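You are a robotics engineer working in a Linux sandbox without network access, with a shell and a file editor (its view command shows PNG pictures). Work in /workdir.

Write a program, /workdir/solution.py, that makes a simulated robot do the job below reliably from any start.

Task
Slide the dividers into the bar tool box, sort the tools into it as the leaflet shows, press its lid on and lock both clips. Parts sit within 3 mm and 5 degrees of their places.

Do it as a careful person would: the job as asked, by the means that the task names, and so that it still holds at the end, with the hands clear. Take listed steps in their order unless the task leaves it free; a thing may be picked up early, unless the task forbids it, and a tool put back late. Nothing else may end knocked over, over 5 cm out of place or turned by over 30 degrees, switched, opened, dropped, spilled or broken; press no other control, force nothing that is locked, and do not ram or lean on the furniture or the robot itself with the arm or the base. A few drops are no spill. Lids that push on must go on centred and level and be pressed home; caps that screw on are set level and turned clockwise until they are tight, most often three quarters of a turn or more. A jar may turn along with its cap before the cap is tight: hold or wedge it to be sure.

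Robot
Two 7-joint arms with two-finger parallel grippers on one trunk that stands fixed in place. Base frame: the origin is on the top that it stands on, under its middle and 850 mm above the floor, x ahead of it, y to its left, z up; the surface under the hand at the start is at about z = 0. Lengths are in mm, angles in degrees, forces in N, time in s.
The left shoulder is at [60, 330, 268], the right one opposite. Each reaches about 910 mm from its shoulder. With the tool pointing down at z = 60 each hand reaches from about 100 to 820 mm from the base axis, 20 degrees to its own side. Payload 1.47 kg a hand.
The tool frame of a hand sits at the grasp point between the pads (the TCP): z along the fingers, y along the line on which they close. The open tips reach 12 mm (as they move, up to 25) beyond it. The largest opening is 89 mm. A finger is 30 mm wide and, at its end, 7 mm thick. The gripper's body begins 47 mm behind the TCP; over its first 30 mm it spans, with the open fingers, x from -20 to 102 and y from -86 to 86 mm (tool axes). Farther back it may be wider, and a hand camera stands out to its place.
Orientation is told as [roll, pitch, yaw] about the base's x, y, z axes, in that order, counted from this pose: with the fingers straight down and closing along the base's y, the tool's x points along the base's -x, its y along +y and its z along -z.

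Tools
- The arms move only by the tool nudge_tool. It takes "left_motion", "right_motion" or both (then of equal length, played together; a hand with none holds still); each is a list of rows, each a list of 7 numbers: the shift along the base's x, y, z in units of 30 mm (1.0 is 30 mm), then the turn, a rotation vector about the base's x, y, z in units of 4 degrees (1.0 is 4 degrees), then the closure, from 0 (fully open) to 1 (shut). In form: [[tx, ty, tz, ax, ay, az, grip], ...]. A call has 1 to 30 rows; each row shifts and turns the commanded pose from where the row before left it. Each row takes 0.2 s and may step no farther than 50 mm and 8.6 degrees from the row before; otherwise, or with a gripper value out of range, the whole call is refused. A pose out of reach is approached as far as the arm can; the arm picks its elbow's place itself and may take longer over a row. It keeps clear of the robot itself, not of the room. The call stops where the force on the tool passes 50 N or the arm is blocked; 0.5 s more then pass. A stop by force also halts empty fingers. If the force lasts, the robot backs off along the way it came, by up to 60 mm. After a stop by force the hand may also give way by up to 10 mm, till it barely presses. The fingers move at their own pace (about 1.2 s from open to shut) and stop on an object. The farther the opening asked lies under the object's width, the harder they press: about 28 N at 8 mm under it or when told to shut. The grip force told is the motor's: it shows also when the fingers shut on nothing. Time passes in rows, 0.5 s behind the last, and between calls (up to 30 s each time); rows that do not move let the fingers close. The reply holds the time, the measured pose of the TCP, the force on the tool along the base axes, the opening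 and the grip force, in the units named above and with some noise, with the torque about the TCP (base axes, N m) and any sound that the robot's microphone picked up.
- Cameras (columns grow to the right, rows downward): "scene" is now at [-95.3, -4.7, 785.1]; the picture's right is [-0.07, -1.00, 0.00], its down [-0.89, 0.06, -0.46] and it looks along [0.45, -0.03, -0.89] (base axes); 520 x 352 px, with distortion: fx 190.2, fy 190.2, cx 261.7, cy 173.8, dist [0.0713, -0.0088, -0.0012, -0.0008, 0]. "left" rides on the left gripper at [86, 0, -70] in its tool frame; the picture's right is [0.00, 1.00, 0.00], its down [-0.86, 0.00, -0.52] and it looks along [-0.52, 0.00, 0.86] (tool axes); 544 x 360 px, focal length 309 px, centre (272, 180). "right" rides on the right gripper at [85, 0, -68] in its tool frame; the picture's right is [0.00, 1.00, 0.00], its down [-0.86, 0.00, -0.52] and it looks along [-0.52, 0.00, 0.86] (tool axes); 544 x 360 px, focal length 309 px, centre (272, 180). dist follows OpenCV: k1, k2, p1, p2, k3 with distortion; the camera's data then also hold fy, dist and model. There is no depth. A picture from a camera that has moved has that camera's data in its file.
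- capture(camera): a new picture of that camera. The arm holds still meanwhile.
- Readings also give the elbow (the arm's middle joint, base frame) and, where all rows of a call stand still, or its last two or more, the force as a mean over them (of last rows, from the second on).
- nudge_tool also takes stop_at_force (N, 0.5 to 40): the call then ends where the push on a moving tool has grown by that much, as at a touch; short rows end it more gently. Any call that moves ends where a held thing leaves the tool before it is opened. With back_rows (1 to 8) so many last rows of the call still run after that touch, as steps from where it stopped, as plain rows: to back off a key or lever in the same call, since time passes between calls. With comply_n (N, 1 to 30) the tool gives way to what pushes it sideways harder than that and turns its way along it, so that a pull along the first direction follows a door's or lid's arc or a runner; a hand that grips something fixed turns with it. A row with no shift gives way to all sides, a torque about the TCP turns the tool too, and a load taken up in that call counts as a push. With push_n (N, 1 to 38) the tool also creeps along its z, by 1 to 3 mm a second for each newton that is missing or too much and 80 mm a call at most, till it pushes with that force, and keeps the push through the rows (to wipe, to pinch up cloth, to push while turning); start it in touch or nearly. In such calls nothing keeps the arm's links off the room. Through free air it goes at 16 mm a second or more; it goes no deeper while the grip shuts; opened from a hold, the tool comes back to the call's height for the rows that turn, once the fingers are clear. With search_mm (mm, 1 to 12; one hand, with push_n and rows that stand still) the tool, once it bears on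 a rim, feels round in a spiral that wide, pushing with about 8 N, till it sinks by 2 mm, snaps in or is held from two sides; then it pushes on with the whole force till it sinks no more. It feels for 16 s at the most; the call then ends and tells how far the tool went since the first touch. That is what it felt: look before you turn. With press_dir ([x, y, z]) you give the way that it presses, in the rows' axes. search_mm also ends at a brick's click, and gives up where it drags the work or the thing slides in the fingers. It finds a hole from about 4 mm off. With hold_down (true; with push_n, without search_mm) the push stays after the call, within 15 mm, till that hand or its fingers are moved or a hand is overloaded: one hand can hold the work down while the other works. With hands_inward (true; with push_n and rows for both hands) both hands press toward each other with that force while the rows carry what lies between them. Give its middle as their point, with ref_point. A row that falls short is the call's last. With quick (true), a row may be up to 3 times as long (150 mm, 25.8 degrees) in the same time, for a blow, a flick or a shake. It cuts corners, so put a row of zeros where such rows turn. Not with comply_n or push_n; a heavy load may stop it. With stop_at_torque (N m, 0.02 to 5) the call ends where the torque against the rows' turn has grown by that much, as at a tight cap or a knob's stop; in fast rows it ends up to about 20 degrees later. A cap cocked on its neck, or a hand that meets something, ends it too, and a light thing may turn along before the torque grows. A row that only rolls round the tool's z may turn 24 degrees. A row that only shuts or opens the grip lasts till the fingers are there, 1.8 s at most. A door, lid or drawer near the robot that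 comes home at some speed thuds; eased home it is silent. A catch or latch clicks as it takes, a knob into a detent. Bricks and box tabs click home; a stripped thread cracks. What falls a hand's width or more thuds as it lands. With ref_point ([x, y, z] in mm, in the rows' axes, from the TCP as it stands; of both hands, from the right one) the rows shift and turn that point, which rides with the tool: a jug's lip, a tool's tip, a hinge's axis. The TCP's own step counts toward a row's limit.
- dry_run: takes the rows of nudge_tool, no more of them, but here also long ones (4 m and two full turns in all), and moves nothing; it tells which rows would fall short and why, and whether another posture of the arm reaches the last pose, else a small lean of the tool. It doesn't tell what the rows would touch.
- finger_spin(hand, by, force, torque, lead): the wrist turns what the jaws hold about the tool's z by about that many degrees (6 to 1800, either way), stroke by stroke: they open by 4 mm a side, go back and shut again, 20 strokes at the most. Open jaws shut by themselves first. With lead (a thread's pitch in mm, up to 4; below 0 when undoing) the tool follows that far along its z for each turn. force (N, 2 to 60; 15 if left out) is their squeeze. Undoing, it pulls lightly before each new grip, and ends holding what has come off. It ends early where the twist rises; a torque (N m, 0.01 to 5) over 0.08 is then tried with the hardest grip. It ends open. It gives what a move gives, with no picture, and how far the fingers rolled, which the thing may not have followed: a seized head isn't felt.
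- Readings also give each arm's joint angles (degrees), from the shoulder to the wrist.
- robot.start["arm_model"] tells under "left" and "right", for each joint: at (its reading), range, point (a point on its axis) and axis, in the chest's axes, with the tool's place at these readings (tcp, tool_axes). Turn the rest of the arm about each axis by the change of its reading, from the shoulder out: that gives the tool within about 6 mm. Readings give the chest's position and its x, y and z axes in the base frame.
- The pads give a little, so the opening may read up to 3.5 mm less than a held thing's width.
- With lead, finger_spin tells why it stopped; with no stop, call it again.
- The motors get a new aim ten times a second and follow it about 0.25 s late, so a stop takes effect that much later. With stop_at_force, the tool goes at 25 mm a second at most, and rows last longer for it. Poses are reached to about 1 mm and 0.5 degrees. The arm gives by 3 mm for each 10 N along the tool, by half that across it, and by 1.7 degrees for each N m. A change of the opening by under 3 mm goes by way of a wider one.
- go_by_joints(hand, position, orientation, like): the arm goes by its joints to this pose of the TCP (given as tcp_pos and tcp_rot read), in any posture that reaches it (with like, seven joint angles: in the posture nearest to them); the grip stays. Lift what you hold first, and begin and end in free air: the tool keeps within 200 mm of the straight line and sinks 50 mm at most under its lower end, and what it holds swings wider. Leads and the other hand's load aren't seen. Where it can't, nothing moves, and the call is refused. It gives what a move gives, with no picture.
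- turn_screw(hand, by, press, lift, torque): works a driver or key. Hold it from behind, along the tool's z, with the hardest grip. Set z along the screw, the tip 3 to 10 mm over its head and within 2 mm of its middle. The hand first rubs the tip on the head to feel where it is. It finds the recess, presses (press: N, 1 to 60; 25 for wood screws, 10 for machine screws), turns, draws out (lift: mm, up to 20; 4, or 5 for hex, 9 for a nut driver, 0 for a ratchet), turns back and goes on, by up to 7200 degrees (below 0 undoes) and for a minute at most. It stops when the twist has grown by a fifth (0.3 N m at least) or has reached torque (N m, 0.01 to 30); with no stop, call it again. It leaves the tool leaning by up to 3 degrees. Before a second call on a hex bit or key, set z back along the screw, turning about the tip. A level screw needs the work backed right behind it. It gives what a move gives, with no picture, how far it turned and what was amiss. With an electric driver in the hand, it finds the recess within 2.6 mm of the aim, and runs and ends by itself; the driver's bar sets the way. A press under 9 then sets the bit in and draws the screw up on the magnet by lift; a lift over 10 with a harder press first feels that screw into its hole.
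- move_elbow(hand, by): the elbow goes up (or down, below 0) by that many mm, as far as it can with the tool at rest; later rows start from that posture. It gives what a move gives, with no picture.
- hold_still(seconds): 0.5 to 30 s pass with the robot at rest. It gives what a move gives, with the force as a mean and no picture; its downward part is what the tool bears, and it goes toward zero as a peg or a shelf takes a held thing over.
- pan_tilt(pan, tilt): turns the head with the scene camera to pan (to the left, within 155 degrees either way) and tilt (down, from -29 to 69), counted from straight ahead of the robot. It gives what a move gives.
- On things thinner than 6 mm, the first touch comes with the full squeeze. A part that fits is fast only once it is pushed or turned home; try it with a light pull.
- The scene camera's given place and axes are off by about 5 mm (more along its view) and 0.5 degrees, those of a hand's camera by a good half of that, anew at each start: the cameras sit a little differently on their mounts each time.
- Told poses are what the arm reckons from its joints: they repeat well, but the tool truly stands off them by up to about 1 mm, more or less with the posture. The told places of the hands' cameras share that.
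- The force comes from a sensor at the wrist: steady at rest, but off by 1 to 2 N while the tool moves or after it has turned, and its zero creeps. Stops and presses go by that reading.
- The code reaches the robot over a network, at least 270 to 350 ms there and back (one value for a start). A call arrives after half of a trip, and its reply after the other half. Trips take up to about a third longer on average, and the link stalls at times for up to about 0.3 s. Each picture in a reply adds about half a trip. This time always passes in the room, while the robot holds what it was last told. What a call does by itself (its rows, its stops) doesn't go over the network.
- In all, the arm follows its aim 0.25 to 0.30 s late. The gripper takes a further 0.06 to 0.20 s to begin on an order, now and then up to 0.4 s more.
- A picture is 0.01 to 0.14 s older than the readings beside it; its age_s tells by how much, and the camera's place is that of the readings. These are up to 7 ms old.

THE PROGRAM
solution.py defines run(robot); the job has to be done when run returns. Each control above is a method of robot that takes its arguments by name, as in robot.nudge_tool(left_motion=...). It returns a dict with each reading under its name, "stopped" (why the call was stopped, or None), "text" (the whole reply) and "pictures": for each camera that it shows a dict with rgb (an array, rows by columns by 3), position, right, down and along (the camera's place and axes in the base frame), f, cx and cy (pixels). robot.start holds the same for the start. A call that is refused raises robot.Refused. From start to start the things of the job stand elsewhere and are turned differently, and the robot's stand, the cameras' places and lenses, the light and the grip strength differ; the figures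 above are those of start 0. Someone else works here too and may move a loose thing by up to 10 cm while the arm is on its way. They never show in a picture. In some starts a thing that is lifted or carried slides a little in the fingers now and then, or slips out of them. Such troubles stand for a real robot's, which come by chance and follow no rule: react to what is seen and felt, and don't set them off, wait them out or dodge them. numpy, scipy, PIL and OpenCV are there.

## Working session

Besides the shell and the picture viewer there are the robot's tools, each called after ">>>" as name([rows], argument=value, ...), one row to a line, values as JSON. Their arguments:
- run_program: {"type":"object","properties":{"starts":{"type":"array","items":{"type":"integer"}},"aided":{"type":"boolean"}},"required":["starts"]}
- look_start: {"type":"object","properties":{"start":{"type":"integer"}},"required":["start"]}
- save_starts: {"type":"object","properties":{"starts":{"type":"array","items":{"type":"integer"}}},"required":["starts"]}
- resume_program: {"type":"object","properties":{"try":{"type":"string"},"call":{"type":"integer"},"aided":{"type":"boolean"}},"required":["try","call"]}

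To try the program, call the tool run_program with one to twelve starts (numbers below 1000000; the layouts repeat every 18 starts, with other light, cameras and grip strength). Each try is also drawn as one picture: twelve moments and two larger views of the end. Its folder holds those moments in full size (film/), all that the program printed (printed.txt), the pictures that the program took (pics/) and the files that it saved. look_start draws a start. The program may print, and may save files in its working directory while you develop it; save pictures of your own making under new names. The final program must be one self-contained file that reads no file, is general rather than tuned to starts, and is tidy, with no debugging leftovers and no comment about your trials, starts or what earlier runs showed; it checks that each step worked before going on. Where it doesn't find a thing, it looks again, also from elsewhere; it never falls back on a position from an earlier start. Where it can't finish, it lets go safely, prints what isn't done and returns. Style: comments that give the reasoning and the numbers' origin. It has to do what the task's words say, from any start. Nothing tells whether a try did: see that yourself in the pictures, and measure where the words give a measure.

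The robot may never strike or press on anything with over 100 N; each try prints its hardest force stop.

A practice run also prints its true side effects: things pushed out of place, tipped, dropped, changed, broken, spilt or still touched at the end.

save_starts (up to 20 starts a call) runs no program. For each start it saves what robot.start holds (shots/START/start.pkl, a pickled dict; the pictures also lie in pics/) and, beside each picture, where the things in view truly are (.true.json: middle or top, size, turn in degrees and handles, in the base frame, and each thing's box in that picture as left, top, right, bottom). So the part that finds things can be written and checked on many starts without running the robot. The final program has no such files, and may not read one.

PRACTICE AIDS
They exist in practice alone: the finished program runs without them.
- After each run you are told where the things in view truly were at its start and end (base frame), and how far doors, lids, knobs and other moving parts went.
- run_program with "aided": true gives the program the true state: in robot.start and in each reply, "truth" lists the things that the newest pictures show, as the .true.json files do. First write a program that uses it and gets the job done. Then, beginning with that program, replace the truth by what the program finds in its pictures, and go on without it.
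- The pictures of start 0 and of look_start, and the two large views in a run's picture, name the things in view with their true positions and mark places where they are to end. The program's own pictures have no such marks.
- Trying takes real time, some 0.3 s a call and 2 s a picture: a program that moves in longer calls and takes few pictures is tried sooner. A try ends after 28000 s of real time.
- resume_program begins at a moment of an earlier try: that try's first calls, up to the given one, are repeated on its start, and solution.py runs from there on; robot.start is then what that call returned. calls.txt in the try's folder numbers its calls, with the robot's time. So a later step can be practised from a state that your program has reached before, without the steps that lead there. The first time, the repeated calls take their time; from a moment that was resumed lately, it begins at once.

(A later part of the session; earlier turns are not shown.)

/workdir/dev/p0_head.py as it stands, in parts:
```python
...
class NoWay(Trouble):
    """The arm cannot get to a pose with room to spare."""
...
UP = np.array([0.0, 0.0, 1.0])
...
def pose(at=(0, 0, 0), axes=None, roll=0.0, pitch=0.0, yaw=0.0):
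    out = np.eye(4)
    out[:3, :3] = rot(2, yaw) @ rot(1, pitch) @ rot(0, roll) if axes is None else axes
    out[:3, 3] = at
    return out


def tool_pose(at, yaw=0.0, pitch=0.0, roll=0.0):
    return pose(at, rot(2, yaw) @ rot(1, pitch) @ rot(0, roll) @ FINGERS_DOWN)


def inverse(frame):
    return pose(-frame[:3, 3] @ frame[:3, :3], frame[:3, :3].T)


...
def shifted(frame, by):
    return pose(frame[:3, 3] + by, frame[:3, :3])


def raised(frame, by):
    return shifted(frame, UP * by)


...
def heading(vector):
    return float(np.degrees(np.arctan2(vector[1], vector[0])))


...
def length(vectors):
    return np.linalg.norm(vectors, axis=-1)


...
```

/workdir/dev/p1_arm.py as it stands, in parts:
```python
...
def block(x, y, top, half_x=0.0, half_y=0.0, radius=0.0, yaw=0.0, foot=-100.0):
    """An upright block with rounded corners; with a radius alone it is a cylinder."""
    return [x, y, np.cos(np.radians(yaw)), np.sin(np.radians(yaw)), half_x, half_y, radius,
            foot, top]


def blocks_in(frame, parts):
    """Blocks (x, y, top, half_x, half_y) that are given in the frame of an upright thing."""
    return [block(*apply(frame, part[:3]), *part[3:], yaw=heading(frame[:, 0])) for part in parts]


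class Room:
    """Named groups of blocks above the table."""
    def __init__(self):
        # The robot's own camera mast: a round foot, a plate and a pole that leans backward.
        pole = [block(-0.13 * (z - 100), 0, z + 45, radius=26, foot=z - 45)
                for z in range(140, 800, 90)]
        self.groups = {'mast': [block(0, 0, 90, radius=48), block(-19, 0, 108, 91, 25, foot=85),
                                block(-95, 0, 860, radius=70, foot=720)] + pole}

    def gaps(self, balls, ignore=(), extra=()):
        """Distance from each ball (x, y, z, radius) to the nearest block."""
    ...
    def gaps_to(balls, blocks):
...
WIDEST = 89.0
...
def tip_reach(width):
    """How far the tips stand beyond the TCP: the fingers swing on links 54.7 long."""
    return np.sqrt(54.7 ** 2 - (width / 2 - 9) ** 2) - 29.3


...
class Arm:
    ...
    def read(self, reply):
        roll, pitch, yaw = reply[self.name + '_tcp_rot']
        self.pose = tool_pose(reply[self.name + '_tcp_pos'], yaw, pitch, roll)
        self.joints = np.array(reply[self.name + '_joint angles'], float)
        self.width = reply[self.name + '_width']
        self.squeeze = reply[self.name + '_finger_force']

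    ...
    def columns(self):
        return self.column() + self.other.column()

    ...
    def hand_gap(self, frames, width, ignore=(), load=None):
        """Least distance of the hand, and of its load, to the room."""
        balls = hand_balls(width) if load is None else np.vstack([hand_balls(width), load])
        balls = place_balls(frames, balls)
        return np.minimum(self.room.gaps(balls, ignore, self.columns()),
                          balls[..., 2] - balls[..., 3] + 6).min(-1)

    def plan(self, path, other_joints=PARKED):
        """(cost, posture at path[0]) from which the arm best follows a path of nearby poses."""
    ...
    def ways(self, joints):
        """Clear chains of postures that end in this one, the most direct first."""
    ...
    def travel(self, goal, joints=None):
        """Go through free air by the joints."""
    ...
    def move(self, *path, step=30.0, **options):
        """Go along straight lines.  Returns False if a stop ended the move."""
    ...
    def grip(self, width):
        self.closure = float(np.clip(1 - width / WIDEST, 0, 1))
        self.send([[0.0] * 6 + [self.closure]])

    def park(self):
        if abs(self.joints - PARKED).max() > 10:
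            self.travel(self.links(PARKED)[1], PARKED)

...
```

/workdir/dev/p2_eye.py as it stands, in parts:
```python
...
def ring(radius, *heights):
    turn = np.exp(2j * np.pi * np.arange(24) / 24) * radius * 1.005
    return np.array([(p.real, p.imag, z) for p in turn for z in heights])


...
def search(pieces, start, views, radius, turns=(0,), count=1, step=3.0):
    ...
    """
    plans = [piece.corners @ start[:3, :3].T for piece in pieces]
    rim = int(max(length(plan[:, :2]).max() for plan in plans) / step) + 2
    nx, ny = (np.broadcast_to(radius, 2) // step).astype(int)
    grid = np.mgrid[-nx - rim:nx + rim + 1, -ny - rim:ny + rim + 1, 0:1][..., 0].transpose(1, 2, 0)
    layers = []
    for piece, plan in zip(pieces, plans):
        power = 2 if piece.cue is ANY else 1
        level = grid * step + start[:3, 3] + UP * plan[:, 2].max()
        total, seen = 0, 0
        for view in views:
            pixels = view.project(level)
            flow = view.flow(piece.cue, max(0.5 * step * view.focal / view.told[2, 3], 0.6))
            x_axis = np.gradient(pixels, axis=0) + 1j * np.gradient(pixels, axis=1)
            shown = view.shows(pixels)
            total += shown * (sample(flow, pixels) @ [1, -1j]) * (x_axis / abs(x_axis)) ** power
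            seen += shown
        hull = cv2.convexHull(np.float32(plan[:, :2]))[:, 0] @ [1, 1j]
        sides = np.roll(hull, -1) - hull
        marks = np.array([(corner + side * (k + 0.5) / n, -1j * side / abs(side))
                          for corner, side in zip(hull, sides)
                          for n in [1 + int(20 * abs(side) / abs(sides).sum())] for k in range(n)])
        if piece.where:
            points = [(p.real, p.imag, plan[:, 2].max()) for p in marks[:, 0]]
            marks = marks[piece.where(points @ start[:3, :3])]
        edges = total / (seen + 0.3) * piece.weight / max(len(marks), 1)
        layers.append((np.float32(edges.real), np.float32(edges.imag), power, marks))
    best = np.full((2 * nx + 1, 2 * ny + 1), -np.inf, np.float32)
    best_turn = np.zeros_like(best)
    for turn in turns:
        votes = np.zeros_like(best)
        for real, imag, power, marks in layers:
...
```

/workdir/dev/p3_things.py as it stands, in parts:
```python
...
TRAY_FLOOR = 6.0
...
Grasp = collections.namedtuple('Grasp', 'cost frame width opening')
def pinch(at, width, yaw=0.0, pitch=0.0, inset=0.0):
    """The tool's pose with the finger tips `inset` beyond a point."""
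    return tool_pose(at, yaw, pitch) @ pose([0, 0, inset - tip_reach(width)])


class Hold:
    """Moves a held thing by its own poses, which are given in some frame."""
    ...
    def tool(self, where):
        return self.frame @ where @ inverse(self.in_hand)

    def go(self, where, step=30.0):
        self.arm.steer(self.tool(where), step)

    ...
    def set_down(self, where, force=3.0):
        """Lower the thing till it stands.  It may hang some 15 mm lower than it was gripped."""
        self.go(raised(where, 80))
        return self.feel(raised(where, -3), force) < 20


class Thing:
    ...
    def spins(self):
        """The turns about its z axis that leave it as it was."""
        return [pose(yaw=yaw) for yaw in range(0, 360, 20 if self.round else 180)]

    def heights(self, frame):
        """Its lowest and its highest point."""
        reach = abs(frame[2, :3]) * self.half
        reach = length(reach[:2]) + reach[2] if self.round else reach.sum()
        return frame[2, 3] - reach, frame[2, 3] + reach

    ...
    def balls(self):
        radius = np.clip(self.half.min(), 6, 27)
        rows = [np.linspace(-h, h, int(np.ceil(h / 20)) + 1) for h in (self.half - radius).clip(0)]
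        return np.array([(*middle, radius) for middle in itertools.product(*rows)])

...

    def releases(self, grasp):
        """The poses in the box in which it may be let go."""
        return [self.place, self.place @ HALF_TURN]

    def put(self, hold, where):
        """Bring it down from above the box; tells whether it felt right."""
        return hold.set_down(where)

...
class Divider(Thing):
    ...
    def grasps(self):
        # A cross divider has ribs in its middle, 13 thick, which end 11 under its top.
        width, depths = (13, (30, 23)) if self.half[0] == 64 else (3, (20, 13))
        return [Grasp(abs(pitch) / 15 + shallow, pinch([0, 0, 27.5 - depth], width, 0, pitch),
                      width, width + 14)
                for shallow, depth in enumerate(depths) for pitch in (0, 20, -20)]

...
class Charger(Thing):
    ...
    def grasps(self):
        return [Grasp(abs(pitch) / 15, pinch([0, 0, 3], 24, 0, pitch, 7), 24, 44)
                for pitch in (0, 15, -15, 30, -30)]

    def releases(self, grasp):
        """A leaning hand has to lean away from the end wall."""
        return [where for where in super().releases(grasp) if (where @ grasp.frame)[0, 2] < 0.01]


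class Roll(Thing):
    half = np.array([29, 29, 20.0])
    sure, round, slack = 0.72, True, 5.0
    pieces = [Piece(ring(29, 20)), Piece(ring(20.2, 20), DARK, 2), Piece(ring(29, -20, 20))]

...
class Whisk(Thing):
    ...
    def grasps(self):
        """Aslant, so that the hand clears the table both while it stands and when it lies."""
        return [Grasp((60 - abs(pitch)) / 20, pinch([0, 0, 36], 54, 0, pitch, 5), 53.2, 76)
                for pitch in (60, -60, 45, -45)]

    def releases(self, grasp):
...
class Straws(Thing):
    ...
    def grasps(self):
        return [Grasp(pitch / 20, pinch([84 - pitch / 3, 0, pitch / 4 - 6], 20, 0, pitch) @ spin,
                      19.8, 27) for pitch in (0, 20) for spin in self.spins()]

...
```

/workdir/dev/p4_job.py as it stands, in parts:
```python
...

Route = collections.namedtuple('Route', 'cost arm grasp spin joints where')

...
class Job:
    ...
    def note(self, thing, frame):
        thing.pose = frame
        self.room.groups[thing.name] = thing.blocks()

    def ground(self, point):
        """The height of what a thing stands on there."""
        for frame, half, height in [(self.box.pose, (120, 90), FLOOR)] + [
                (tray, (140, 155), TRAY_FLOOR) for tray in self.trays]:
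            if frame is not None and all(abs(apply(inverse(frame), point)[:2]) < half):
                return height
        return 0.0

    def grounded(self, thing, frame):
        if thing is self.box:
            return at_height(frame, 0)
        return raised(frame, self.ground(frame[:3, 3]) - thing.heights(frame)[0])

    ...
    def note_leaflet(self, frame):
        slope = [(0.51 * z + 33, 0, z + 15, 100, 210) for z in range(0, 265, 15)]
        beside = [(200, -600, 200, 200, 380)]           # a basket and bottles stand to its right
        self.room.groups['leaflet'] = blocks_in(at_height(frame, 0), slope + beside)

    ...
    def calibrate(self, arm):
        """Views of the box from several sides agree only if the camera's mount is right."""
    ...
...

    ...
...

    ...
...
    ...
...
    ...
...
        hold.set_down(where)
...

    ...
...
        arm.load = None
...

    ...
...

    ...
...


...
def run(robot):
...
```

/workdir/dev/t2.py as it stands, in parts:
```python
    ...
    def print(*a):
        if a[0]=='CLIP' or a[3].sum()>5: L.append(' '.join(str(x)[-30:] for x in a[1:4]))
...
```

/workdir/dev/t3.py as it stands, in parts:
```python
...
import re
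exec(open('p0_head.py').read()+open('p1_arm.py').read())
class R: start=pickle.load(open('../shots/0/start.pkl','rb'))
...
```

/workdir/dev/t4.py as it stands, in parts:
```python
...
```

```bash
        for x, distance, spin in ((-90, 340, 0), (0, 270, 0), (0, 270, 180), (90, 340, 180)):
            for turn in (0, 30, -30):
                try:
                    views.append(arm.look(apply(frame, [x, 0, 50]), distance,
                                          [heading(frame[:, 0]) + spin + turn]))
                    break
                except NoWay:
                    continue
        frame = fit(Box.clips, frame, views, mount=arm.mount, reaches=(8, 4))
        frame = fit(Box.pieces, frame, views, mount=arm.mount)
        self.note(self.box, max((frame, frame @ HALF_TURN),
                                key=lambda frame: agreement(Box.marks, frame, views)))
        return views

    def take_stock(self):
        for arm in self.arms:
            arm.park()
        leaflet = self.find_tall_things()
        views, lid = [], self.things[-1]
        for aside in (0, 50, -50):
            views += self.survey(aside)
            self.trays = [frame for _, frame in detect(TRAY, TABLE_MIDDLE, views, TABLE_REACH,
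                                                       np.arange(0, 180, 1.5))[:2]]
            # The lid comes first because it could be taken for the box.
            self.spot(lid, views, raised(TABLE_MIDDLE, 24), TABLE_REACH, 90)
            if self.spot(self.box, views, TABLE_MIDDLE, TABLE_REACH, 90, 6, sure=0.3):
                break
        else:
            raise Trouble('the box is nowhere to be seen')
        for arm in self.arms:
            views += self.calibrate(arm)
        self.note_leaflet(fit(LEAFLET, leaflet, views, reaches=(25, 15, 8, 5)))
        dividers = self.things[:4]
        rack = [Piece(slab(*divider.half) + at, BLUE) for divider, at in zip(dividers, RACK)]
        score, frame = detect(rack, raised(TABLE_MIDDLE, TRAY_FLOOR + 27.5), views, TABLE_REACH,
                              np.arange(0, 360, 2), 12)[0]
        if score > 0.5:
            self.room.groups['pegs'] = blocks_in(frame, [(0, -40, -20, 135, 46)])
            for divider, at in zip(dividers, RACK):
                self.note(divider, frame @ pose(at))
        for thing in sorted(self.things[4:], key=lambda thing: isinstance(thing, Cup)):
            self.spot(thing, views, raised(TABLE_MIDDLE, thing.half[2] + 3), TABLE_REACH, 90, 8,
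                      sure=0.85 * thing.sure)

    def hunt(self, thing):
        """Search the whole table again, and then from other standpoints."""
        for aside in (0, 50, -50):
            if self.spot(thing, self.survey(aside), raised(TABLE_MIDDLE, thing.half[2] + 3),
                         TABLE_REACH, 90, 10, sure=0.85 * thing.sure):
                return
        raise Trouble(f'the {thing.name} is nowhere to be seen')

    def locate(self, thing, arm):
        """A close view of a thing, which is sought farther and farther if it has been moved."""
        for attempt in range(5):
            before, view = thing.pose, thing.close_view(arm)
            if self.spot(thing, [view], before, 18, 12, 2):
                if length(difference(before, thing.pose)[0]) < 12:
                    return view
            elif attempt or not self.spot(thing, [arm.look(before[:3, 3], 400)], before, 130, 90):
                self.hunt(thing)
        raise Trouble(f'the {thing.name} cannot be made out')

    def see_box(self, arm):
        view = self.locate(self.box, arm)
        self.box_seen_by = arm
        return view

    def still_there(self, thing, arm):
        """A quick check with a picture from wherever the hand is."""
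        views = [arm.view()]
        frame = fit(thing.pieces, thing.pose, views, (0, 1), reaches=(3, 1.5))
        return agreement(thing.pieces, frame, views) > 0.6 * thing.sure

    def inspect(self, thing, arm):
        """Measure where a thing has come to lie in the box."""
        views = [self.see_box(arm)]
        start = self.box.pose @ thing.place
        turns = (0,) if thing.round and start[2, 2] > 0.9 else np.arange(-12, 13, 3)
        score, frame = detect(thing.pieces, start, views, 12, turns, 2)[0]
        if score > 0.7 * thing.sure:
            self.note(thing, frame)
        else:
            self.forget(thing)

    def forget(self, thing):
        thing.pose = None
        self.room.groups.pop(thing.name, None)

    # Choosing how to take a thing

    def contents(self):
        return ['box'] + [thing.name for thing in self.things if thing.packed]

    @staticmethod
    def hover(tool, thing, in_hand):
        return raised(tool, thing.carry_height - thing.heights(tool @ in_hand)[0])

    @staticmethod
    def easiest(arm, paths, width, ignore):
        """(cost, index, first posture) of the best of some straight ways down."""
        best = (np.inf, None, None)
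        if not paths:
            return best
        paths = np.array([np.linspace(*path, 4) for path in paths])
        gaps = arm.hand_gap(paths, width, ignore).min(1)
        for index in np.argsort(-gaps):
            tightness = max(45 - gaps[index], 0) / 12
            if gaps[index] < 2 or tightness >= best[0]:
                break
            cost, joints = arm.plan(paths[index][[0, -1]])
            if cost + tightness < best[0]:
                best = (cost + tightness, index, joints)
        return best

    def choose(self, thing, failed):
        """The arm and the grasp that suit both the pick and the release best."""
        best = Route(np.inf, *[None] * 5)
        spins = thing.spins()
        for grasp, arm in itertools.product(thing.grasps(), self.arms):
            def descents(frames):
                tools = [frame @ grasp.frame for frame in frames]
                return [(self.hover(tool, thing, inverse(grasp.frame)), tool) for tool in tools]

            cost = grasp.cost + 4 * sum(route.arm is arm and np.allclose(route.grasp.frame, grasp.frame)
                                        for route in failed)
            if cost >= best.cost:
                continue
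            releases = thing.releases(grasp)
            put, where, _ = self.easiest(arm, descents(self.box.pose @ r for r in releases),
                                         grasp.width, self.contents() + [thing.name])
            if cost + put >= best.cost:
                continue
            pick, spin, joints = self.easiest(arm, descents(thing.pose @ s for s in spins),
                                              grasp.opening, [thing.name, 'pegs'])
            if cost + put + pick < best.cost:
                best = Route(cost + put + pick, arm, grasp, spins[spin], joints, releases[where])
        if best.arm is None:
            raise NoWay(f'no hand can get at the {thing.name}')
        return best

    # Packing

    def pick(self, thing, route):
        """Grip and lift a thing; returns its pose in the tool's frame."""
        arm, grasp = route.arm, route.grasp
        in_hand, tool = inverse(grasp.frame), thing.pose @ route.spin @ grasp.frame
        arm.grip(grasp.opening)
        arm.travel(self.hover(tool, thing, in_hand), route.joints)
        arm.steer(raised(tool, 42))
        if not (self.still_there(thing, arm) and arm.feel(tool, 4) < 3
                and self.still_there(thing, arm)):
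            raise Trouble('it was not where it had been seen')
        arm.grip(thing.squeeze_to)
        if abs(arm.width - grasp.width) > 2.5:
            missed = Trouble(f'the fingers closed to {arm.width} mm instead of {grasp.width}')
            arm.grip(grasp.opening)
            raise missed
        # The pads centre and align the thing; along them it stays where it was.
        in_hand[::2, 3][:2] = (inverse(arm.pose) @ thing.pose)[::2, 3][:2]
        arm.load = place_balls(in_hand, thing.balls())
        self.forget(thing)
        arm.move(raised(arm.aim, 14), step=7)
        arm.move(self.hover(arm.aim, thing, in_hand))
        return in_hand

    def deliver(self, thing, route, in_hand):
        """Carry a thing to the box and bring it down; where it catches, try a little beside."""
        arm = route.arm
        for aside in (0, 0, 2, -2, 3.5, -3.5):
            hold, where = Hold(arm, in_hand, self.box.pose), route.where @ pose([0, aside, 0])
            above = self.hover(hold.tool(where), thing, in_hand)
            arm.travel(above, arm.plan([above, hold.tool(where)])[1])
            if thing.put(hold, where):
                return
            arm.move(self.hover(arm.aim, thing, in_hand), step=15)
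        raise Trouble('it does not go down into its place')

    def transfer(self, thing, failed):
        """Move a thing into the box."""
        seen_by = None
        route = self.choose(thing, failed)
        for _ in range(3):
            if route.arm is seen_by:
                break
            if route.arm is not self.box_seen_by:
                self.see_box(route.arm)
            self.locate(thing, route.arm)
            seen_by, route = route.arm, self.choose(thing, failed)
        arm, origin = route.arm, thing.pose @ route.spin
        try:
            arm.other.park()
            in_hand = self.pick(thing, route)
            try:
                self.deliver(thing, route, in_hand)
            except Trouble:
                if arm.load is not None:
                    self.put_back(thing, Hold(arm, in_hand, np.eye(4)), origin)
                raise
            self.let_go(arm, thing)
        except NoWay:
            failed.append(route)
            raise
        finally:
            self.withdraw(arm)
        self.inspect(thing, arm)

    def put_back(self, thing, hold, where):
        above = self.hover(hold.tool(where), thing, hold.in_hand)
        self.withdraw(hold.arm)
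        hold.arm.travel(above, hold.arm.plan([above, hold.tool(where)])[1])
        hold.set_down(where)
        self.let_go(hold.arm, thing)
        self.note(thing, where)

    @staticmethod
    def let_go(arm, thing):
        arm.load = None
        arm.grip(arm.width + thing.slack)

    @staticmethod
    def withdraw(arm):
        if arm.aim[2, 3] < 165:
            arm.move(raised(arm.aim, 10), at_height(arm.aim, 175))

    def reach_in(self, tools, width, height):
        """Bring the hand that last saw the box above the best of some poses in the box."""
        arm, tools = self.box_seen_by, [self.box.pose @ tool for tool in tools]
        paths = [(at_height(tool, 160), tool) for tool in tools]
        inside = ['box'] + [thing.name for thing in self.things]
        cost, index, joints = self.easiest(arm, paths, width, inside)
        if not np.isfinite(cost):
            self.see_box(arm.other)
            raise NoWay(f'the {arm.name} hand does not reach into the box')
        arm.grip(width)
        arm.travel(paths[index][0], joints)
        arm.steer(raised(tools[index], height))
        return arm, tools[index]

    def pack(self, thing):
        failed, reason = [], 'it does not stay in its place'
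        for attempt in range(9):
            try:
                if thing.pose is None:
                    self.hunt(thing)
                shift, angle = thing.misplacement(self.box.pose)
                patience = 1 if attempt < 4 else 1.4
                if length(shift) < NEAR_ENOUGH * patience and angle < STRAIGHT_ENOUGH * patience:
                    thing.packed = True
                    return
                if isinstance(thing, Straws) and length(shift) < 25:
                    thing.packed = True
                    return
                if angle < 25 and thing.nudge(self, shift):
                    self.withdraw(self.box_seen_by)
                    self.inspect(thing, self.box_seen_by)
                else:
                    self.transfer(thing, failed)
            except Trouble as trouble:
                reason = trouble
                print(f'{thing.name}: {trouble}')
        raise Trouble(f'{thing.name}: {reason}')

    # The clips

    def clip_ways(self, end):
        """Ways for one hand to sweep a clip shut, the easiest first."""
        ways = []
        for arm, pitch, roll, flip in itertools.product(
                self.arms, (20, 30, 40), (0, 25, -25), (0, 180)):
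            # Upright fingers pass on both sides of the thumb tab, leaning ones on one side.
            width, y = (0, -np.sign(roll) * 30) if roll else (56, 0)
            edge = pose(roll=roll) @ tool_pose([0, 0, 0], 0, pitch) @ pose(
                [-15, 0, -tip_reach(width)], yaw=flip)
            path = np.array([end @ pose([x, y, z]) @ edge for x, z in CLIP_SWEEP])
            gap = arm.hand_gap(path, width, self.contents()).min()
            cost = arm.plan(path[[0, 1, -1]])[0] if gap > 4 else np.inf
            if np.isfinite(cost):
                ways.append((cost + abs(roll) / 15 + max(30 - gap, 0) / 10, arm, width, path))
        return sorted(ways, key=lambda way: way[0])

    def clip_teams(self, end):
        """Each way to sweep a clip, with a pose in which the other hand can steady the box."""
        for _, arm, width, path in self.clip_ways(end):
            sweeping, options = arm.plan(path[-1:])[1], []
            for (x, y), yaw, pitch in itertools.product(((-85, 0), (-60, 50), (-60, -50)),
                                                        range(0, 360, 90), (0, 25, -25)):
                press = end @ pinch([x, y, 90 + abs(pitch) / 4], 0, yaw, pitch)
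                if arm.other.hand_gap(press, 0, self.contents()) > 10:
                    cost, joints = arm.other.plan([raised(press, 60), press], sweeping)
                    options.append((cost + abs(pitch) / 25 + abs(y) / 100, press, joints))
            for cost, press, joints in sorted(options, key=lambda option: option[0])[:3]:
                if np.isfinite(cost):
                    cost, first = arm.plan(path[[0, 1, -1]], joints)
                    if np.isfinite(cost):
                        yield arm, width, path, first, press, joints
                        break

    def sweep_clip(self, arm, width, path, first, press, joints):
        """The box slides at 1 N and a clip takes 5, so the other hand bears down on the lid."""
        helper = arm.other
        arm.park()
        helper.grip(0)
        helper.travel(raised(press, 60), joints)
        helper.steer(raised(press, 12))
        helper.move(raised(helper.aim, -24), step=3, stop_at_force=4)
        helper.move(raised(helper.aim, -7), step=2)     # the arm gives, and presses with 15 N
        try:
            arm.grip(width)
            arm.travel(path[0], first)
            arm.steer(path[1])
            arm.steer(path[2], step=5)
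            arm.heard = ''
            arm.move(*path[3:], step=4, stop_at_force=18)
            arm.move(raised(path[-3], 12), step=6)
            arm.move(path[0])
            arm.park()
        finally:
            helper.move(raised(helper.aim, 8), step=2)
            helper.move(raised(helper.aim, 60))
        return 'click' in arm.heard

    def lock(self, name):
        end = self.box.pose @ pose(yaw=self.open_clips[name])
        for team in itertools.islice(self.clip_teams(end), 6):
            try:
                if self.sweep_clip(*team):
                    del self.open_clips[name]
                    return
            except NoWay as trouble:
                print(f'{name}: {trouble}')
        raise Trouble(f'the {name} does not lock')

    def do(self):
        self.take_stock()
        for thing in self.things:
            self.pack(thing)
        for name in list(self.open_clips):
            self.lock(name)


CLIP_SWEEP = [(160, 135), (160, 38), (147.5, 38), (147.5, 48), (152, 64), (151, 72), (147, 80),
              (141, 84), (128, 85)]


def run(robot):
    job = Job(robot)
    try:
        job.do()
    except Trouble as trouble:
        undone = [thing.name for thing in job.things if not thing.packed] + list(job.open_clips)
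        print(f'Stopped: {trouble}.  Not done: {", ".join(undone)}.')
    for arm in job.arms:
        job.withdraw(arm)
        arm.park()
E
cat > t4.py <<'E'
# offline feasibility with truth
import sys,pickle,time
for f in ('p0_head','p2_eye','p1_arm','p3_things','p4_job'): exec(compile(open(f+'.py').read(),f+'.py','exec'))
np.set_printoptions(precision=1,suppress=True,linewidth=200)
A=pickle.load(open('truth18.pkl','rb'))
def mkjob(st):
    class Rb: start=pickle.load(open(f'../shots/{st}/start.pkl','rb'))
    job=Job(Rb); T=sorted(A[st],key=lambda t:t['centre'][1]); used=[]
    key={'long':'long','left':'cross','righ':'cross','shor':'short','char':'spare','stic':'stick','cup ':'small','whis':'cased','whit':'straw','blac':'straw','lid':'tool box lid','box':'bar tool'}
    for th in job.things+[job.box]:
        t=[t for t in T if t['name'].startswith(key[th.name[:4]]) and not any(t is u for u in used)][0]; used.append(t)
        F=pose(t['centre'],yaw=t['yaw']); job.note(th,at_height(F,0) if th is job.box else F)
    x,y=job.things[0].pose[:2,3]; lf=[t['centre'] for t in T if 'leaflet' in t['name']]; lx,ly=lf[0][:2] if lf else (x+290,y-400)
    job.note_leaflet(pose([lx-27,ly,133])); P=pose([x+271+8,y+117+8,0])
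    job.room.groups['pitchers']=[block(*apply(P,top),radius=r) for top,r in (((-8,-8,309),112),((-109,30,280),40),((140,-138,285),108),((15,-160,260),35))]
    job.room.groups['unseen']=[block(300,y,260,500,200) for y in (900,-900)]
    return job
if __name__=='__main__':
  for st in map(int,sys.argv[1:]) if sys.argv[1:] else range(18):
    job=mkjob(st); t0=time.time(); L=[]
    for th in job.things:
        try:
            r=job.choose(th,[])
            if r.cost>6: L.append(f'{th.name} {r.arm.name[0]} {r.cost:.1f}')
        except Trouble as e: L.append('!!!'+th.name+str(th.pose[:2,3]))
        job.note(th,job.box.pose@th.place); th.packed=True
    t1=time.time()
    for e in (0,180):
        E=job.box.pose@pose(yaw=e); W=job.clip_ways(E); tm=next(job.clip_teams(E),None)
        L.append(f'clip {len(W)} '+(f'{tm[0].name[0]} w{tm[1]} {[round(w[0],1) for w in W if np.allclose(w[3],tm[2]) and w[1] is tm[0]][0]}' if tm else '!!!'))
    print(st,round(t1-t0,1),round(time.time()-t1,1),job.box.pose[:2,3],round(heading(job.box.pose[:,0])),' | '.join(L))
E
python3 t4.py
```

```text
0 2.2 1.0 [333. -66.] -90 !!!white straws[ 319. -290.] | clip 16 r w56 1.2 | clip 30 r w56 0.1
1 2.1 0.7 [243. -99.] -4 sticker roll l 7.9 | clip 15 l w56 0.4 | clip 4 r w0 13.1
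2 1.4 1.5 [ 310. -167.] -84 !!!white straws[ 312. -385.] | clip 18 r w56 0.4 | clip 34 l w56 0.9
3 1.8 0.5 [ 309. -175.] -176 !!!white straws[ 321. -383.] | clip 4 r w0 6.9 | clip 5 r w56 2.8
4 2.0 1.3 [317. -15.] 91 !!!white straws[ 296. -239.] | !!!black straws[ 310. -202.] | clip 16 r w56 0.1 | clip 17 r w56 1.8
5 2.1 1.2 [ 358. -161.] -95 !!!charger[ 502. -154.] | !!!white straws[ 327. -394.] | black straws r 13.3 | clip 18 r w56 0.6 | clip 36 r w56 0.1
6 2.1 0.6 [356. -80.] -15 !!!white straws[ 335. -285.] | clip 0 !!! | clip 16 r w56 1.4
7 2.1 0.8 [ 259. -118.] 179 !!!white straws[ 345. -295.] | clip 6 r w56 7.0 | clip 15 l w56 0.3
8 2.0 0.8 [246. -59.] 146 !!!white straws[ 339. -291.] | clip 0 !!! | clip 22 l w56 0.0
9 1.5 0.6 [379. -60.] 18 !!!sticker roll[ 22. 197.] | !!!white straws[ 370. -280.] | clip 0 !!! | clip 14 l w56 0.5
10 2.6 0.4 [ 289. -200.] 170 right cross divider r 7.0 | cup 2 l 6.2 | !!!whisk[400. 145.] | !!!white straws[ 283. -394.] | !!!black straws[ 296. -356.] | clip 2 r w56 11.8 | clip 0 !!!
11 1.8 1.6 [217. -91.] -96 left cross divider r 6.2 | !!!sticker roll[110. 206.] | !!!white straws[ 272. -340.] | clip 6 r w0 3.7 | clip 25 l w0 2.1
12 1.9 1.3 [ 394. -154.] -80 !!!left cross divider[420. 231.] | charger l 11.0 | !!!white straws[ 322. -389.] | clip 14 r w56 0.2 | clip 36 r w56 0.1
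13 2.5 1.1 [318. -60.] -89 right cross divider l 8.5 | short divider l 7.3 | !!!white straws[ 275. -277.] | !!!black straws[ 288. -239.] | clip 14 r w56 1.9 | clip 26 r w56 0.1
14 2.7 0.9 [ 203. -126.] -177 right cross divider r 6.4 | !!!whisk[ 28. 203.] | !!!white straws[ 278. -311.] | clip 6 r w56 5.4 | clip 23 l w56 0.3
15 2.3 1.2 [333. -34.] -86 left cross divider l 7.7 | short divider l 8.2 | !!!white straws[ 329. -293.] | clip 22 r w56 0.7 | clip 22 r w56 0.1
16 2.2 0.9 [232. -72.] 6 !!!left cross divider[420. 331.] | !!!white straws[ 339. -291.] | clip 30 r w56 0.0 | clip 2 r w0 13.2
17 2.1 1.6 [ 346. -156.] -93 charger l 8.5 | cup 1 r 6.5 | !!!black straws[ 491. -163.] | clip 18 r w56 0.6 | clip 36 l w56 0.5
```

```bash
cd /workdir/dev; cat > t5.py <<'E'
from t4 import *
def show(job,th,gs):
    for name,g,w in gs:
        o=[]
        for arm in job.arms:
            tools=[th.pose@s@g for s in th.spins()]; paths=np.array([np.linspace(job.hover(t,th,inverse(g)),t,4) for t in tools])
            gaps=arm.hand_gap(paths,w,[th.name]).min(1); c=np.array([arm.plan(p[[0,-1]])[0] if gp>-25 else np.inf for p,gp in zip(paths,gaps)]); ok=np.isfinite(c)
            o.append(f'{arm.name[0]} maxgap {gaps.max():.0f} '+(f'ok gap {gaps[ok].max():.0f} cost {c[ok][gaps[ok].argmax()]:.1f}' if ok.any() else 'none'))
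        print('    ',name,' ; '.join(o))
for st,n in ((5,'charger'),(9,'sticker roll'),(11,'sticker roll'),(10,'whisk'),(14,'whisk'),(12,'left cross divider'),(17,'black straws'),(4,'white straws'),(10,'black straws')):
    job=mkjob(st)
    for th in job.things:
        if th.name==n: break
        job.note(th,job.box.pose@th.place); th.packed=True
    print(st,n,th.pose[:2,3],heading(th.pose[:,0]),'leaf foot',job.room.groups['leaflet'][0][0]-100)
    gs=[('std',g.frame,g.opening) for g in th.grasps()[:1]]
    if n=='charger': gs+=[((w,p),pinch([0,0,3],w,y,p,3),w+14) for w,y in((24,0),(40,90)) for p in(0,20,45)]
    if 'roll' in n: gs+=[(p,pinch([0,0,5],58,0,p,5),76) for p in(0,20,45,60)]
    if 'whisk' in n: gs+=[(p,pinch([0,0,36],54,0,p,5),72) for p in(0,20,45)]
    if 'cross' in n: gs+=[(x,pinch([x,0,7.5],3),17) for x in(23,45)]
    if 'straws' in n: gs+=[((x,r),pose([x,0,0],roll=r)@pinch([0,0,-3],20,y),25) for x in(0,70) for r in(0,15,-15) for y in (0,)]
    show(job,th,gs)
for st in range(18):
    job=mkjob(st)
    for th in job.things: job.note(th,job.box.pose@th.place); th.packed=True
    o=[]
    for e in (0,180):
        E=job.box.pose@pose(yaw=e); W=[]
        for arm,side,flip in itertools.product(job.arms,(1,-1),(0,180)):
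            path=np.array([E@pose([x+15,side*y,z],roll=-side*25)@pinch([0,-side*44.5,0],89,flip) for x,y,z in((143,52,125),(141,37,28),(128,30,85))])
            gap=arm.hand_gap(path,89,job.contents()).min(); c=arm.plan(path)[0]
            if np.isfinite(c) and gap>0: W.append((round(float(c),1),arm.name[0],int(gap)))
        o.append(sorted(W)[:3])
    print(st,o)
E
python3 t5.py
```

```text
5 charger [ 502. -154.] 119.0 leaf foot 541.0
     std l maxgap -4 ok gap -4 cost 0.0 ; r maxgap -4 ok gap -4 cost 0.1
     (24, 0) l maxgap -0 ok gap -0 cost 0.0 ; r maxgap -0 ok gap -0 cost 0.1
     (24, 20) l maxgap 6 ok gap -6 cost 0.0 ; r maxgap 6 ok gap 6 cost 0.4
     (24, 45) l maxgap -9 ok gap -13 cost 1.0 ; r maxgap -9 ok gap -13 cost 0.7
     (40, 0) l maxgap 4 ok gap 4 cost 0.2 ; r maxgap 4 ok gap 4 cost 3.2
     (40, 20) l maxgap 7 ok gap 7 cost 1.4 ; r maxgap 7 ok gap 7 cost 2.4
     (40, 45) l maxgap -13 ok gap -13 cost 0.8 ; r maxgap -13 ok gap -13 cost 5.2
9 sticker roll [ 22. 197.] -141.0 leaf foot 560.0
     std l maxgap 30 none ; r maxgap 30 none
     0 l maxgap 15 none ; r maxgap 15 none
     20 l maxgap 20 ok gap 20 cost 8.8 ; r maxgap 20 none
     45 l maxgap 21 ok gap 21 cost 3.1 ; r maxgap 21 none
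     60 l maxgap 19 ok gap 19 cost 2.8 ; r maxgap 19 none
11 sticker roll [110. 206.] 0.0 leaf foot 497.0
     std l maxgap 26 none ; r maxgap 26 none
     0 l maxgap 9 none ; r maxgap 9 none
     20 l maxgap 14 ok gap 14 cost 8.5 ; r maxgap 14 none
     45 l maxgap 21 ok gap 21 cost 6.6 ; r maxgap 21 none
     60 l maxgap 19 ok gap 19 cost 2.8 ; r maxgap 19 ok gap 1 cost 5.0
10 whisk [400. 145.] -90.0 leaf foot 491.0
     std l maxgap 89 ok gap 89 cost 9.5 ; r maxgap 89 ok gap 89 cost 2.0
     0 l maxgap 100 ok gap 100 cost 2.4 ; r maxgap 100 ok gap 100 cost 0.1
     20 l maxgap 96 ok gap 96 cost 0.3 ; r maxgap 96 ok gap 96 cost 0.4
     45 l maxgap 91 ok gap 91 cost 2.8 ; r maxgap 91 ok gap 91 cost 0.8
14 whisk [ 28. 203.] 99.0 leaf foot 502.0
     std l maxgap 30 ok gap 30 cost 2.9 ; r maxgap 30 none
     0 l maxgap 10 none ; r maxgap 10 none
     20 l maxgap 15 ok gap 15 cost 7.6 ; r maxgap 15 none
     45 l maxgap 27 ok gap 27 cost 2.0 ; r maxgap 27 none
12 left cross divider [420. 231.] 0.0 leaf foot 540.0
     std l maxgap -22 ok gap -22 cost 3.5 ; r maxgap -22 ok gap -22 cost 0.2
     23 l maxgap -6 ok gap -6 cost 0.0 ; r maxgap -6 ok gap -6 cost 0.1
     45 l maxgap 15 ok gap 15 cost 0.0 ; r maxgap 15 ok gap 15 cost 0.1
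17 black straws [ 491. -163.] -95.0 leaf foot 541.0
     std l maxgap -11 ok gap -11 cost 0.0 ; r maxgap -11 ok gap -11 cost 0.1
     (0, 0) l maxgap -9 ok gap -9 cost 0.3 ; r maxgap -9 ok gap -9 cost 0.1
     (0, 15) l maxgap -5 ok gap -20 cost 0.4 ; r maxgap -5 ok gap -5 cost 0.2
     (0, -15) l maxgap -5 ok gap -20 cost 0.1 ; r maxgap -5 ok gap -5 cost 0.1
     (70, 0) l maxgap -11 ok gap -12 cost 0.0 ; r maxgap -11 ok gap -11 cost 0.1
     (70, 15) l maxgap -6 ok gap -6 cost 0.6 ; r maxgap -6 ok gap -6 cost 0.7
     (70, -15) l maxgap -0 ok gap -20 cost 0.1 ; r maxgap -0 ok gap -0 cost 0.1
4 white straws [ 296. -239.] 0.0 leaf foot 541.0
     std l maxgap -0 ok gap -0 cost 0.2 ; r maxgap -0 ok gap -0 cost 2.4
     (0, 0) l maxgap 2 ok gap 2 cost 0.3 ; r maxgap 2 ok gap 2 cost 5.1
     (0, 15) l maxgap -1 ok gap -1 cost 0.1 ; r maxgap -1 ok gap -1 cost 1.0
     (0, -15) l maxgap -1 ok gap -1 cost 0.3 ; r maxgap -1 ok gap -1 cost 1.2
     (70, 0) l maxgap 2 ok gap 2 cost 0.3 ; r maxgap 2 ok gap 2 cost 1.4
     (70, 15) l maxgap -1 ok gap -1 cost 0.2 ; r maxgap -1 ok gap -1 cost 4.9
     (70, -15) l maxgap -1 ok gap -1 cost 0.3 ; r maxgap -1 ok gap -1 cost 3.1
10 black straws [ 296. -356.] 0.0 leaf foot 491.0
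     std l maxgap 6 none ; r maxgap 6 ok gap -7 cost 3.1
     (0, 0) l maxgap -8 none ; r maxgap -8 ok gap -8 cost 4.8
     (0, 15) l maxgap 14 ok gap -14 cost 0.2 ; r maxgap 14 ok gap 14 cost 3.8
     (0, -15) l maxgap 14 none ; r maxgap 14 ok gap 14 cost 3.9
     (70, 0) l maxgap 4 none ; r maxgap 4 ok gap -10 cost 2.1
     (70, 15) l maxgap 5 none ; r maxgap 5 ok gap 5 cost 0.5
     (70, -15) l maxgap 14 ok gap -13 cost 0.6 ; r maxgap 14 ok gap 14 cost 11.3
0 [[(0.1, 'l', 32), (0.3, 'r', 32), (0.4, 'l', 32)], [(0.1, 'r', 32), (0.2, 'l', 32), (0.3, 'l', 32)]]
1 [[(0.1, 'l', 32), (0.1, 'r', 32), (0.3, 'l', 32)], []]
2 [[(0.2, 'r', 32), (0.3, 'r', 32), (16.8, 'r', 32)], [(0.1, 'l', 32), (0.1, 'r', 32), (0.3, 'r', 32)]]
3 [[(2.7, 'r', 32), (3.1, 'r', 32)], [(0.1, 'l', 20), (0.1, 'r', 20), (0.4, 'r', 32)]]
4 [[(0.1, 'r', 32), (0.3, 'l', 32), (0.3, 'r', 32)], [(0.1, 'l', 32), (0.2, 'r', 32), (0.3, 'r', 32)]]
5 [[(0.1, 'r', 32), (0.1, 'r', 32), (0.5, 'l', 32)], [(0.1, 'l', 32), (0.1, 'r', 32), (0.3, 'l', 32)]]
6 [[(0.3, 'r', 15), (1.1, 'l', 15), (2.5, 'r', 31)], [(0.3, 'l', 32), (0.4, 'l', 27), (1.2, 'r', 32)]]
7 [[(0.8, 'r', 19), (0.8, 'r', 19), (2.8, 'l', 19)], [(0.1, 'l', 32), (0.1, 'r', 32), (0.3, 'l', 32)]]
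8 [[(0.2, 'r', 9), (0.3, 'r', 9), (3.4, 'l', 9)], [(0.1, 'r', 32), (0.2, 'l', 32), (0.2, 'l', 32)]]
9 [[(0.4, 'r', 28), (0.5, 'l', 12), (0.7, 'l', 28)], [(0.2, 'l', 32), (0.2, 'l', 32), (0.2, 'r', 32)]]
10 [[(1.5, 'r', 32), (1.5, 'r', 32)], [(0.4, 'r', 0), (0.4, 'r', 29), (0.5, 'l', 29)]]
11 [[(3.1, 'r', 32), (3.2, 'r', 32)], [(0.2, 'r', 32), (0.4, 'l', 32), (0.4, 'r', 32)]]
12 [[(0.1, 'r', 32), (0.1, 'r', 32), (1.5, 'l', 32)], [(0.1, 'l', 32), (0.1, 'r', 32), (0.2, 'r', 32)]]
13 [[(0.1, 'l', 32), (0.3, 'r', 32), (0.3, 'r', 32)], [(0.1, 'r', 32), (0.3, 'r', 32), (0.5, 'r', 32)]]
14 [[], [(0.1, 'l', 32), (0.3, 'l', 32), (0.3, 'l', 32)]]
15 [[(0.1, 'l', 32), (0.4, 'l', 32), (0.4, 'l', 32)], [(0.1, 'r', 32), (0.3, 'r', 32), (0.6, 'l', 32)]]
16 [[(0.1, 'l', 32), (0.1, 'r', 32), (0.2, 'l', 32)], []]
17 [[(0.2, 'r', 32), (0.2, 'r', 32), (0.9, 'l', 32)], [(0.1, 'l', 32), (0.1, 'r', 32), (0.3, 'l', 32)]]
```

```bash
cd /workdir/dev; cat > ed.py <<'E'
class Ed:
    def __init__(s,f): s.f=f; s.t=open(f).read()
    def __enter__(s): return s
    def __exit__(s,e,*a):
        if e is None: open(s.f,'w').write(s.t)
    def r(s,a,b):
        assert s.t.count(a)==1,(s.t.count(a),a); s.t=s.t.replace(a,b)
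    def span(s,a,b,new):
        assert s.t.count(a)==1,(s.t.count(a),a); i=s.t.index(a); j=s.t.index(b,i) if b else len(s.t); s.t=s.t[:i]+new+s.t[j:]
E
python3 - <<'E'
from ed import Ed
with Ed('p1_arm.py') as e:
    e.r("""foot=720)] + pole}
""","""foot=720)] + pole}
        self.ground = [block(0, 0, 0, radius=3000)]     # the table and what is nearly as low
""")
    e.r("""        return np.minimum(self.room.gaps(balls, ignore, self.columns()),
                          balls[..., 2] - balls[..., 3] + 6).min(-1)""","""        # Heights are known much better than places, so a little room above the ground will do.
        return np.minimum(self.room.gaps(balls, ignore, self.columns()),
                          12 * Room.gaps_to(balls, self.room.ground)).min(-1)""")
with Ed('p2_eye.py') as e:
    e.r("""        level = grid * step + start[:3, 3] + UP * plan[:, 2].max()
""","""        hull = cv2.convexHull(np.float32(plan[:, :2]))[:, 0] @ [1, 1j]
        top = np.mean([plan[abs(plan @ [1, 1j, 0] - corner) < 0.5, 2].max() for corner in hull])
        level = grid * step + start[:3, 3] + UP * top
""")
    e.r("""        hull = cv2.convexHull(np.float32(plan[:, :2]))[:, 0] @ [1, 1j]
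        sides""","        sides")
    e.r("(p.real, p.imag, plan[:, 2].max())","(p.real, p.imag, top)")
with Ed('p3_things.py') as e:
    e.r('''    def heights(self, frame):
        """Its lowest''','''    def rests(self):
        """The ways in which it can lie on the table, the handiest first."""
        return [pose()]

    def rough_grasps(self):
        """Grasps that serve to set it down elsewhere, or to stand it up."""
        return self.grasps()

    def heights(self, frame):
        """Its lowest''')
    e.span("        # A cross divider has ribs","    def put(self, hold, where):\n        \"\"\"One end",'''        # A cross divider has ribs in its middle; held beside them it tilts when it slides.
        spots = [(0, 3)] if self.half[0] != 64 else [(0, 13), (23, 3), (-23, 3), (40, 3), (-40, 3)]
        return [Grasp(abs(pitch) / 15 + shallow / 7 + abs(x) / 12,
                      pinch([x, 0, 10.5 - width + shallow], width, 0, pitch), width, width + 14)
                for x, width in spots for shallow in (0, 7) for pitch in (0, 20, -20)
                if not (x and pitch)]

''')
    e.r('''    def releases(self, grasp):
        """A leaning hand''','''    def rests(self):
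        return [pose(), pose(roll=90), pose(pitch=90)]

    def rough_grasps(self):
        return [Grasp(abs(pitch) / 30, pinch([0, 0, -3], width, yaw, pitch, -2), width, width + 16)
                for pitch in (0, 20, -20, 45, -45) for width, yaw in ((24, 0), (40, 90))]

    def releases(self, grasp):
        """A leaning hand''')
    e.r('''    def releases(self, grasp):
        return [shifted(self.place, [-7''','''    def rests(self):
        return [pose(), pose(pitch=90)]

    def rough_grasps(self):
        return [Grasp(abs(pitch) / 60, pinch([0, 0, 3], 58, 0, pitch, 5), 57.5, 78)
                for pitch in (0, 20, -20, 45, -45, 60, -60)]

    def releases(self, grasp):
        return [shifted(self.place, [-7''')
    e.r('''                for pitch in (0, 15, -15, 30, -30)]


class Whisk''','''                for pitch in (0, 15, -15, 30, -30)]

    def rests(self):
        return [pose(), pose(pitch=79), pose(pitch=180)]

    def rough_grasps(self):
        return [Grasp(0, pinch([0, 0, 22], 52, 0, pitch, 5), 51.5, 72)
                for pitch in (0, 40, -40, 60, -60)]


class Whisk''')
    e.r("""Grasp((60 - abs(pitch)) / 20, pinch([0, 0, 36], 54, 0, pitch, 5), 53.2, 76)
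                for pitch in (60, -60, 45, -45)]
""","""Grasp(abs(60 - abs(pitch)) / 20, pinch([0, 0, 36], 54, 0, pitch, 5), 53.2, 76)
                for pitch in (60, -60, 75, -75, 45, -45, 85, -85)]

    def rests(self):
        return [pose(), pose(pitch=90)]

    def rough_grasps(self):
        return [Grasp(0, pinch([0, 0, 36], 54, 0, pitch, 5), 53.2, 72)
                for pitch in (0, 20, -20, 45, -45, 60, -60)]
""")
    e.span("""        return [Grasp(pitch / 20, pinch([84""","    def put(self, hold, where):\n        hold.go(shifted(where, [0, -self",'''        return [Grasp(pitch / 20 + abs(roll) / 4,
                      pose([84 - pitch / 3, 0, pitch / 4 + abs(roll) / 5], roll=roll)
                      @ pinch([0, 0, -6], 20, 0, pitch) @ spin, 19.2, 27)
                for roll in (0, 15, -15) for pitch in (0, 20) for spin in self.spins()
                if not (roll and pitch)]

    def blocks(self):
        return blocks_in(self.pose, [(0, 0, 3, 100, 10), (0, 0, 9, 100, 6.5)])

    def releases(self, grasp):
        roll = np.degrees(np.arctan(grasp.frame[2, 1] / grasp.frame[1, 1]))
        return [shifted(self.place, [0, 0.7, 0]) @ spin
                @ pose([self.skid - 100, 0, -9], pitch=-self.incline)
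                @ pose([100, 0, 9], roll=-roll) for spin in self.spins()]

''')
with Ed('p4_job.py') as e:
    e.r("slope = [(0.51 * z + 33, 0, z + 15, 100, 210) for z in range(0, 265, 15)]","slope = [(0.51 * z + 33, 0, z + 5, 100, 210) for z in range(0, 265, 12)]")
    e.r("""        for arm in self.arms:
            views += self.calibrate(arm)
""","""        for tray in self.trays:
            self.room.ground += blocks_in(tray, [(0, 0, TRAY_FLOOR, 140, 155)])
        for arm in self.arms:
            views += self.calibrate(arm)
""")
    e.r("""            tightness = max(45 - gaps[index], 0) / 12
            if gaps[index] < 2 or""","""            tightness = max(45 - gaps[index], 0) / 12 + max(5 - gaps[index], 0) / 3
            if gaps[index] < 0 or""")
    e.span("    def choose(self","    # Packing",'''    def best_route(self, thing, grasps, releases, ignore, failed):
        """The arm and the grasp that suit both the pick and one of the releases best."""
        best = Route(np.inf, *[None] * 6)
        spins = thing.spins()
        for grasp, arm in itertools.product(grasps, self.arms):
            def descents(frames):
                tools = [frame @ grasp.frame for frame in frames]
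                return [(self.hover(tool, thing, inverse(grasp.frame)), tool) for tool in tools]

            cost = grasp.cost + 5 * sum(np.allclose(route.grasp.frame, grasp.frame)
                                        for route in failed if route.arm is arm)
            if cost >= best.cost:
                continue
            pick, spin, joints = self.easiest(arm, descents(thing.pose @ s for s in spins),
                                              grasp.opening, [thing.name, 'pegs'])
            if cost + pick >= best.cost:
                continue
            frames = releases(grasp)
            put, index, _ = self.easiest(arm, descents(self.box.pose @ f for f in frames),
                                         grasp.width, ignore + [thing.name])
            if cost + pick + put < best.cost:
                best = Route(cost + pick + put, arm, grasp, spins[spin], joints, frames[index],
                             'box' in ignore)
        return best

    def free_spots(self, thing):
        """A few level spots on the table with much room round them."""
        points = np.mgrid[180:481:20, -560:561:20, 5:6].reshape(3, -1).T
        radius = length(thing.half[:2])
        gaps = self.room.gaps(np.c_[points, np.full(len(points), radius)], [thing.name],
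                              self.arms[0].columns())
        spots = []
        for index in np.argsort(-np.minimum(gaps, 90) + abs(points[:, 1]) / 15):
            levels = {self.ground(point) for point in points[index] + ring(radius + 12, 0)[::3]}
            if (gaps[index] > 20 and len(levels) == 1
                    and all(length(points[index] - spot) > 150 for spot in spots)):
                spots.append(points[index])
            if len(spots) == 3:
                break
        return spots

    def choose(self, thing, failed):
        """A route into the box or, failing that, to a spot where the thing can be gripped anew."""
        route = self.best_route(thing, thing.grasps(), thing.releases, self.contents(), failed)
        for rest in thing.rests():
            if route.cost < 15 or isinstance(thing, Divider):
                break
            frames = [inverse(self.box.pose) @ self.grounded(thing, pose(spot, yaw=yaw) @ rest)
                      for spot in self.free_spots(thing) for yaw in range(0, 360, 45)]
            detour = self.best_route(thing, thing.rough_grasps(), lambda _: frames, [], failed)
            route = min(route, detour, key=lambda option: option.cost)
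        if route.arm is None:
            raise NoWay(f'no hand can get at the {thing.name}')
        return route

''')
    e.r("'cost arm grasp spin joints where')","'cost arm grasp spin joints where into_box')")
    e.span("            in_hand = self.pick(thing, route)\n","        except NoWay:\n            failed",'''            in_hand = self.pick(thing, route)
            try:
                if not route.into_box:
                    return self.put_down(thing, route, in_hand, self.box.pose @ route.where)
                self.deliver(thing, route, in_hand)
            except Trouble:
                if arm.load is not None:
                    self.put_down(thing, route, in_hand, origin)
                raise
            arm.let_go(arm.width + thing.slack)
''')
    e.span("    def put_back(self","    @staticmethod\n    def withdraw",'''    def put_down(self, thing, route, in_hand, where):
        arm, hold = route.arm, Hold(route.arm, in_hand, np.eye(4))
        above = self.hover(hold.tool(where), thing, in_hand)
        self.withdraw(arm)
        arm.travel(above, arm.plan([above, hold.tool(where)])[1])
        hold.set_down(where)
        arm.let_go(route.grasp.opening)
        self.note(thing, where)

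''')
    e.span("        for arm, pitch, roll, flip in itertools.product(\n","        return sorted(ways",'''        for arm, pitch, roll, flip in itertools.product(
                self.arms, (0, 20, 30, 40), (0, 25, -25), (0, 180)):
            if not (pitch or roll):
                continue
            sweep, width = (FROM_BELOW, 0 if roll else 60) if pitch else (FROM_BESIDE, WIDEST)
            side = -1 if roll > 0 else 1
            corner = pose(roll=roll) @ tool_pose([0, 0, 0], 0, pitch) @ pose(
                [-15, -side * width / 2, -tip_reach(width)], yaw=flip)
            path = np.array([end @ pose([x, side * y, z]) @ corner for x, y, z in sweep])
            gap = arm.hand_gap(path, width, self.contents()).min()
            cost = arm.plan(path[[0, 1, -1]])[0] if gap > 4 else np.inf
            if np.isfinite(cost):
                ways.append((cost + abs(roll) / 15 + max(30 - gap, 0) / 10, arm, width, path))
''')
    e.r("arm.move(raised(path[-3], 12), step=6)\n            arm.move(path[0])","arm.move(raised(path[-2], 3), path[0], step=10)")
    e.span("CLIP_SWEEP = [","def run(",'''FROM_BELOW = [(160, 30, 135), (160, 30, 38), (147.5, 30, 38), (147.5, 30, 48), (152, 30, 64),
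              (151, 30, 72), (147, 30, 80), (141, 30, 84), (128, 30, 85)]
FROM_BESIDE = [(144, 52, 135), (144, 52, 45), (141, 36, 27), (141, 36, 62), (141, 33, 84),
               (128, 30, 85)]


''')
with Ed('p1_arm.py') as e:
    e.r("    def park(self):","""    def let_go(self, width):
        self.load = None
        self.grip(width)

    def park(self):""")
E
python3 t4.py
```

```text
Traceback (most recent call last):
  File "/workdir/dev/t4.py", line 30, in <module>
    L.append(f'clip {len(W)} '+(f'{tm[0].name[0]} w{tm[1]} {[round(w[0],1) for w in W if np.allclose(w[3],tm[2]) and w[1] is tm[0]][0]}' if tm else '!!!'))
                                                                                         ~~~~~~~~~~~^^^^^^^^^^^^
ValueError: operands could not be broadcast together with shapes (6,4,4) (9,4,4) 
```

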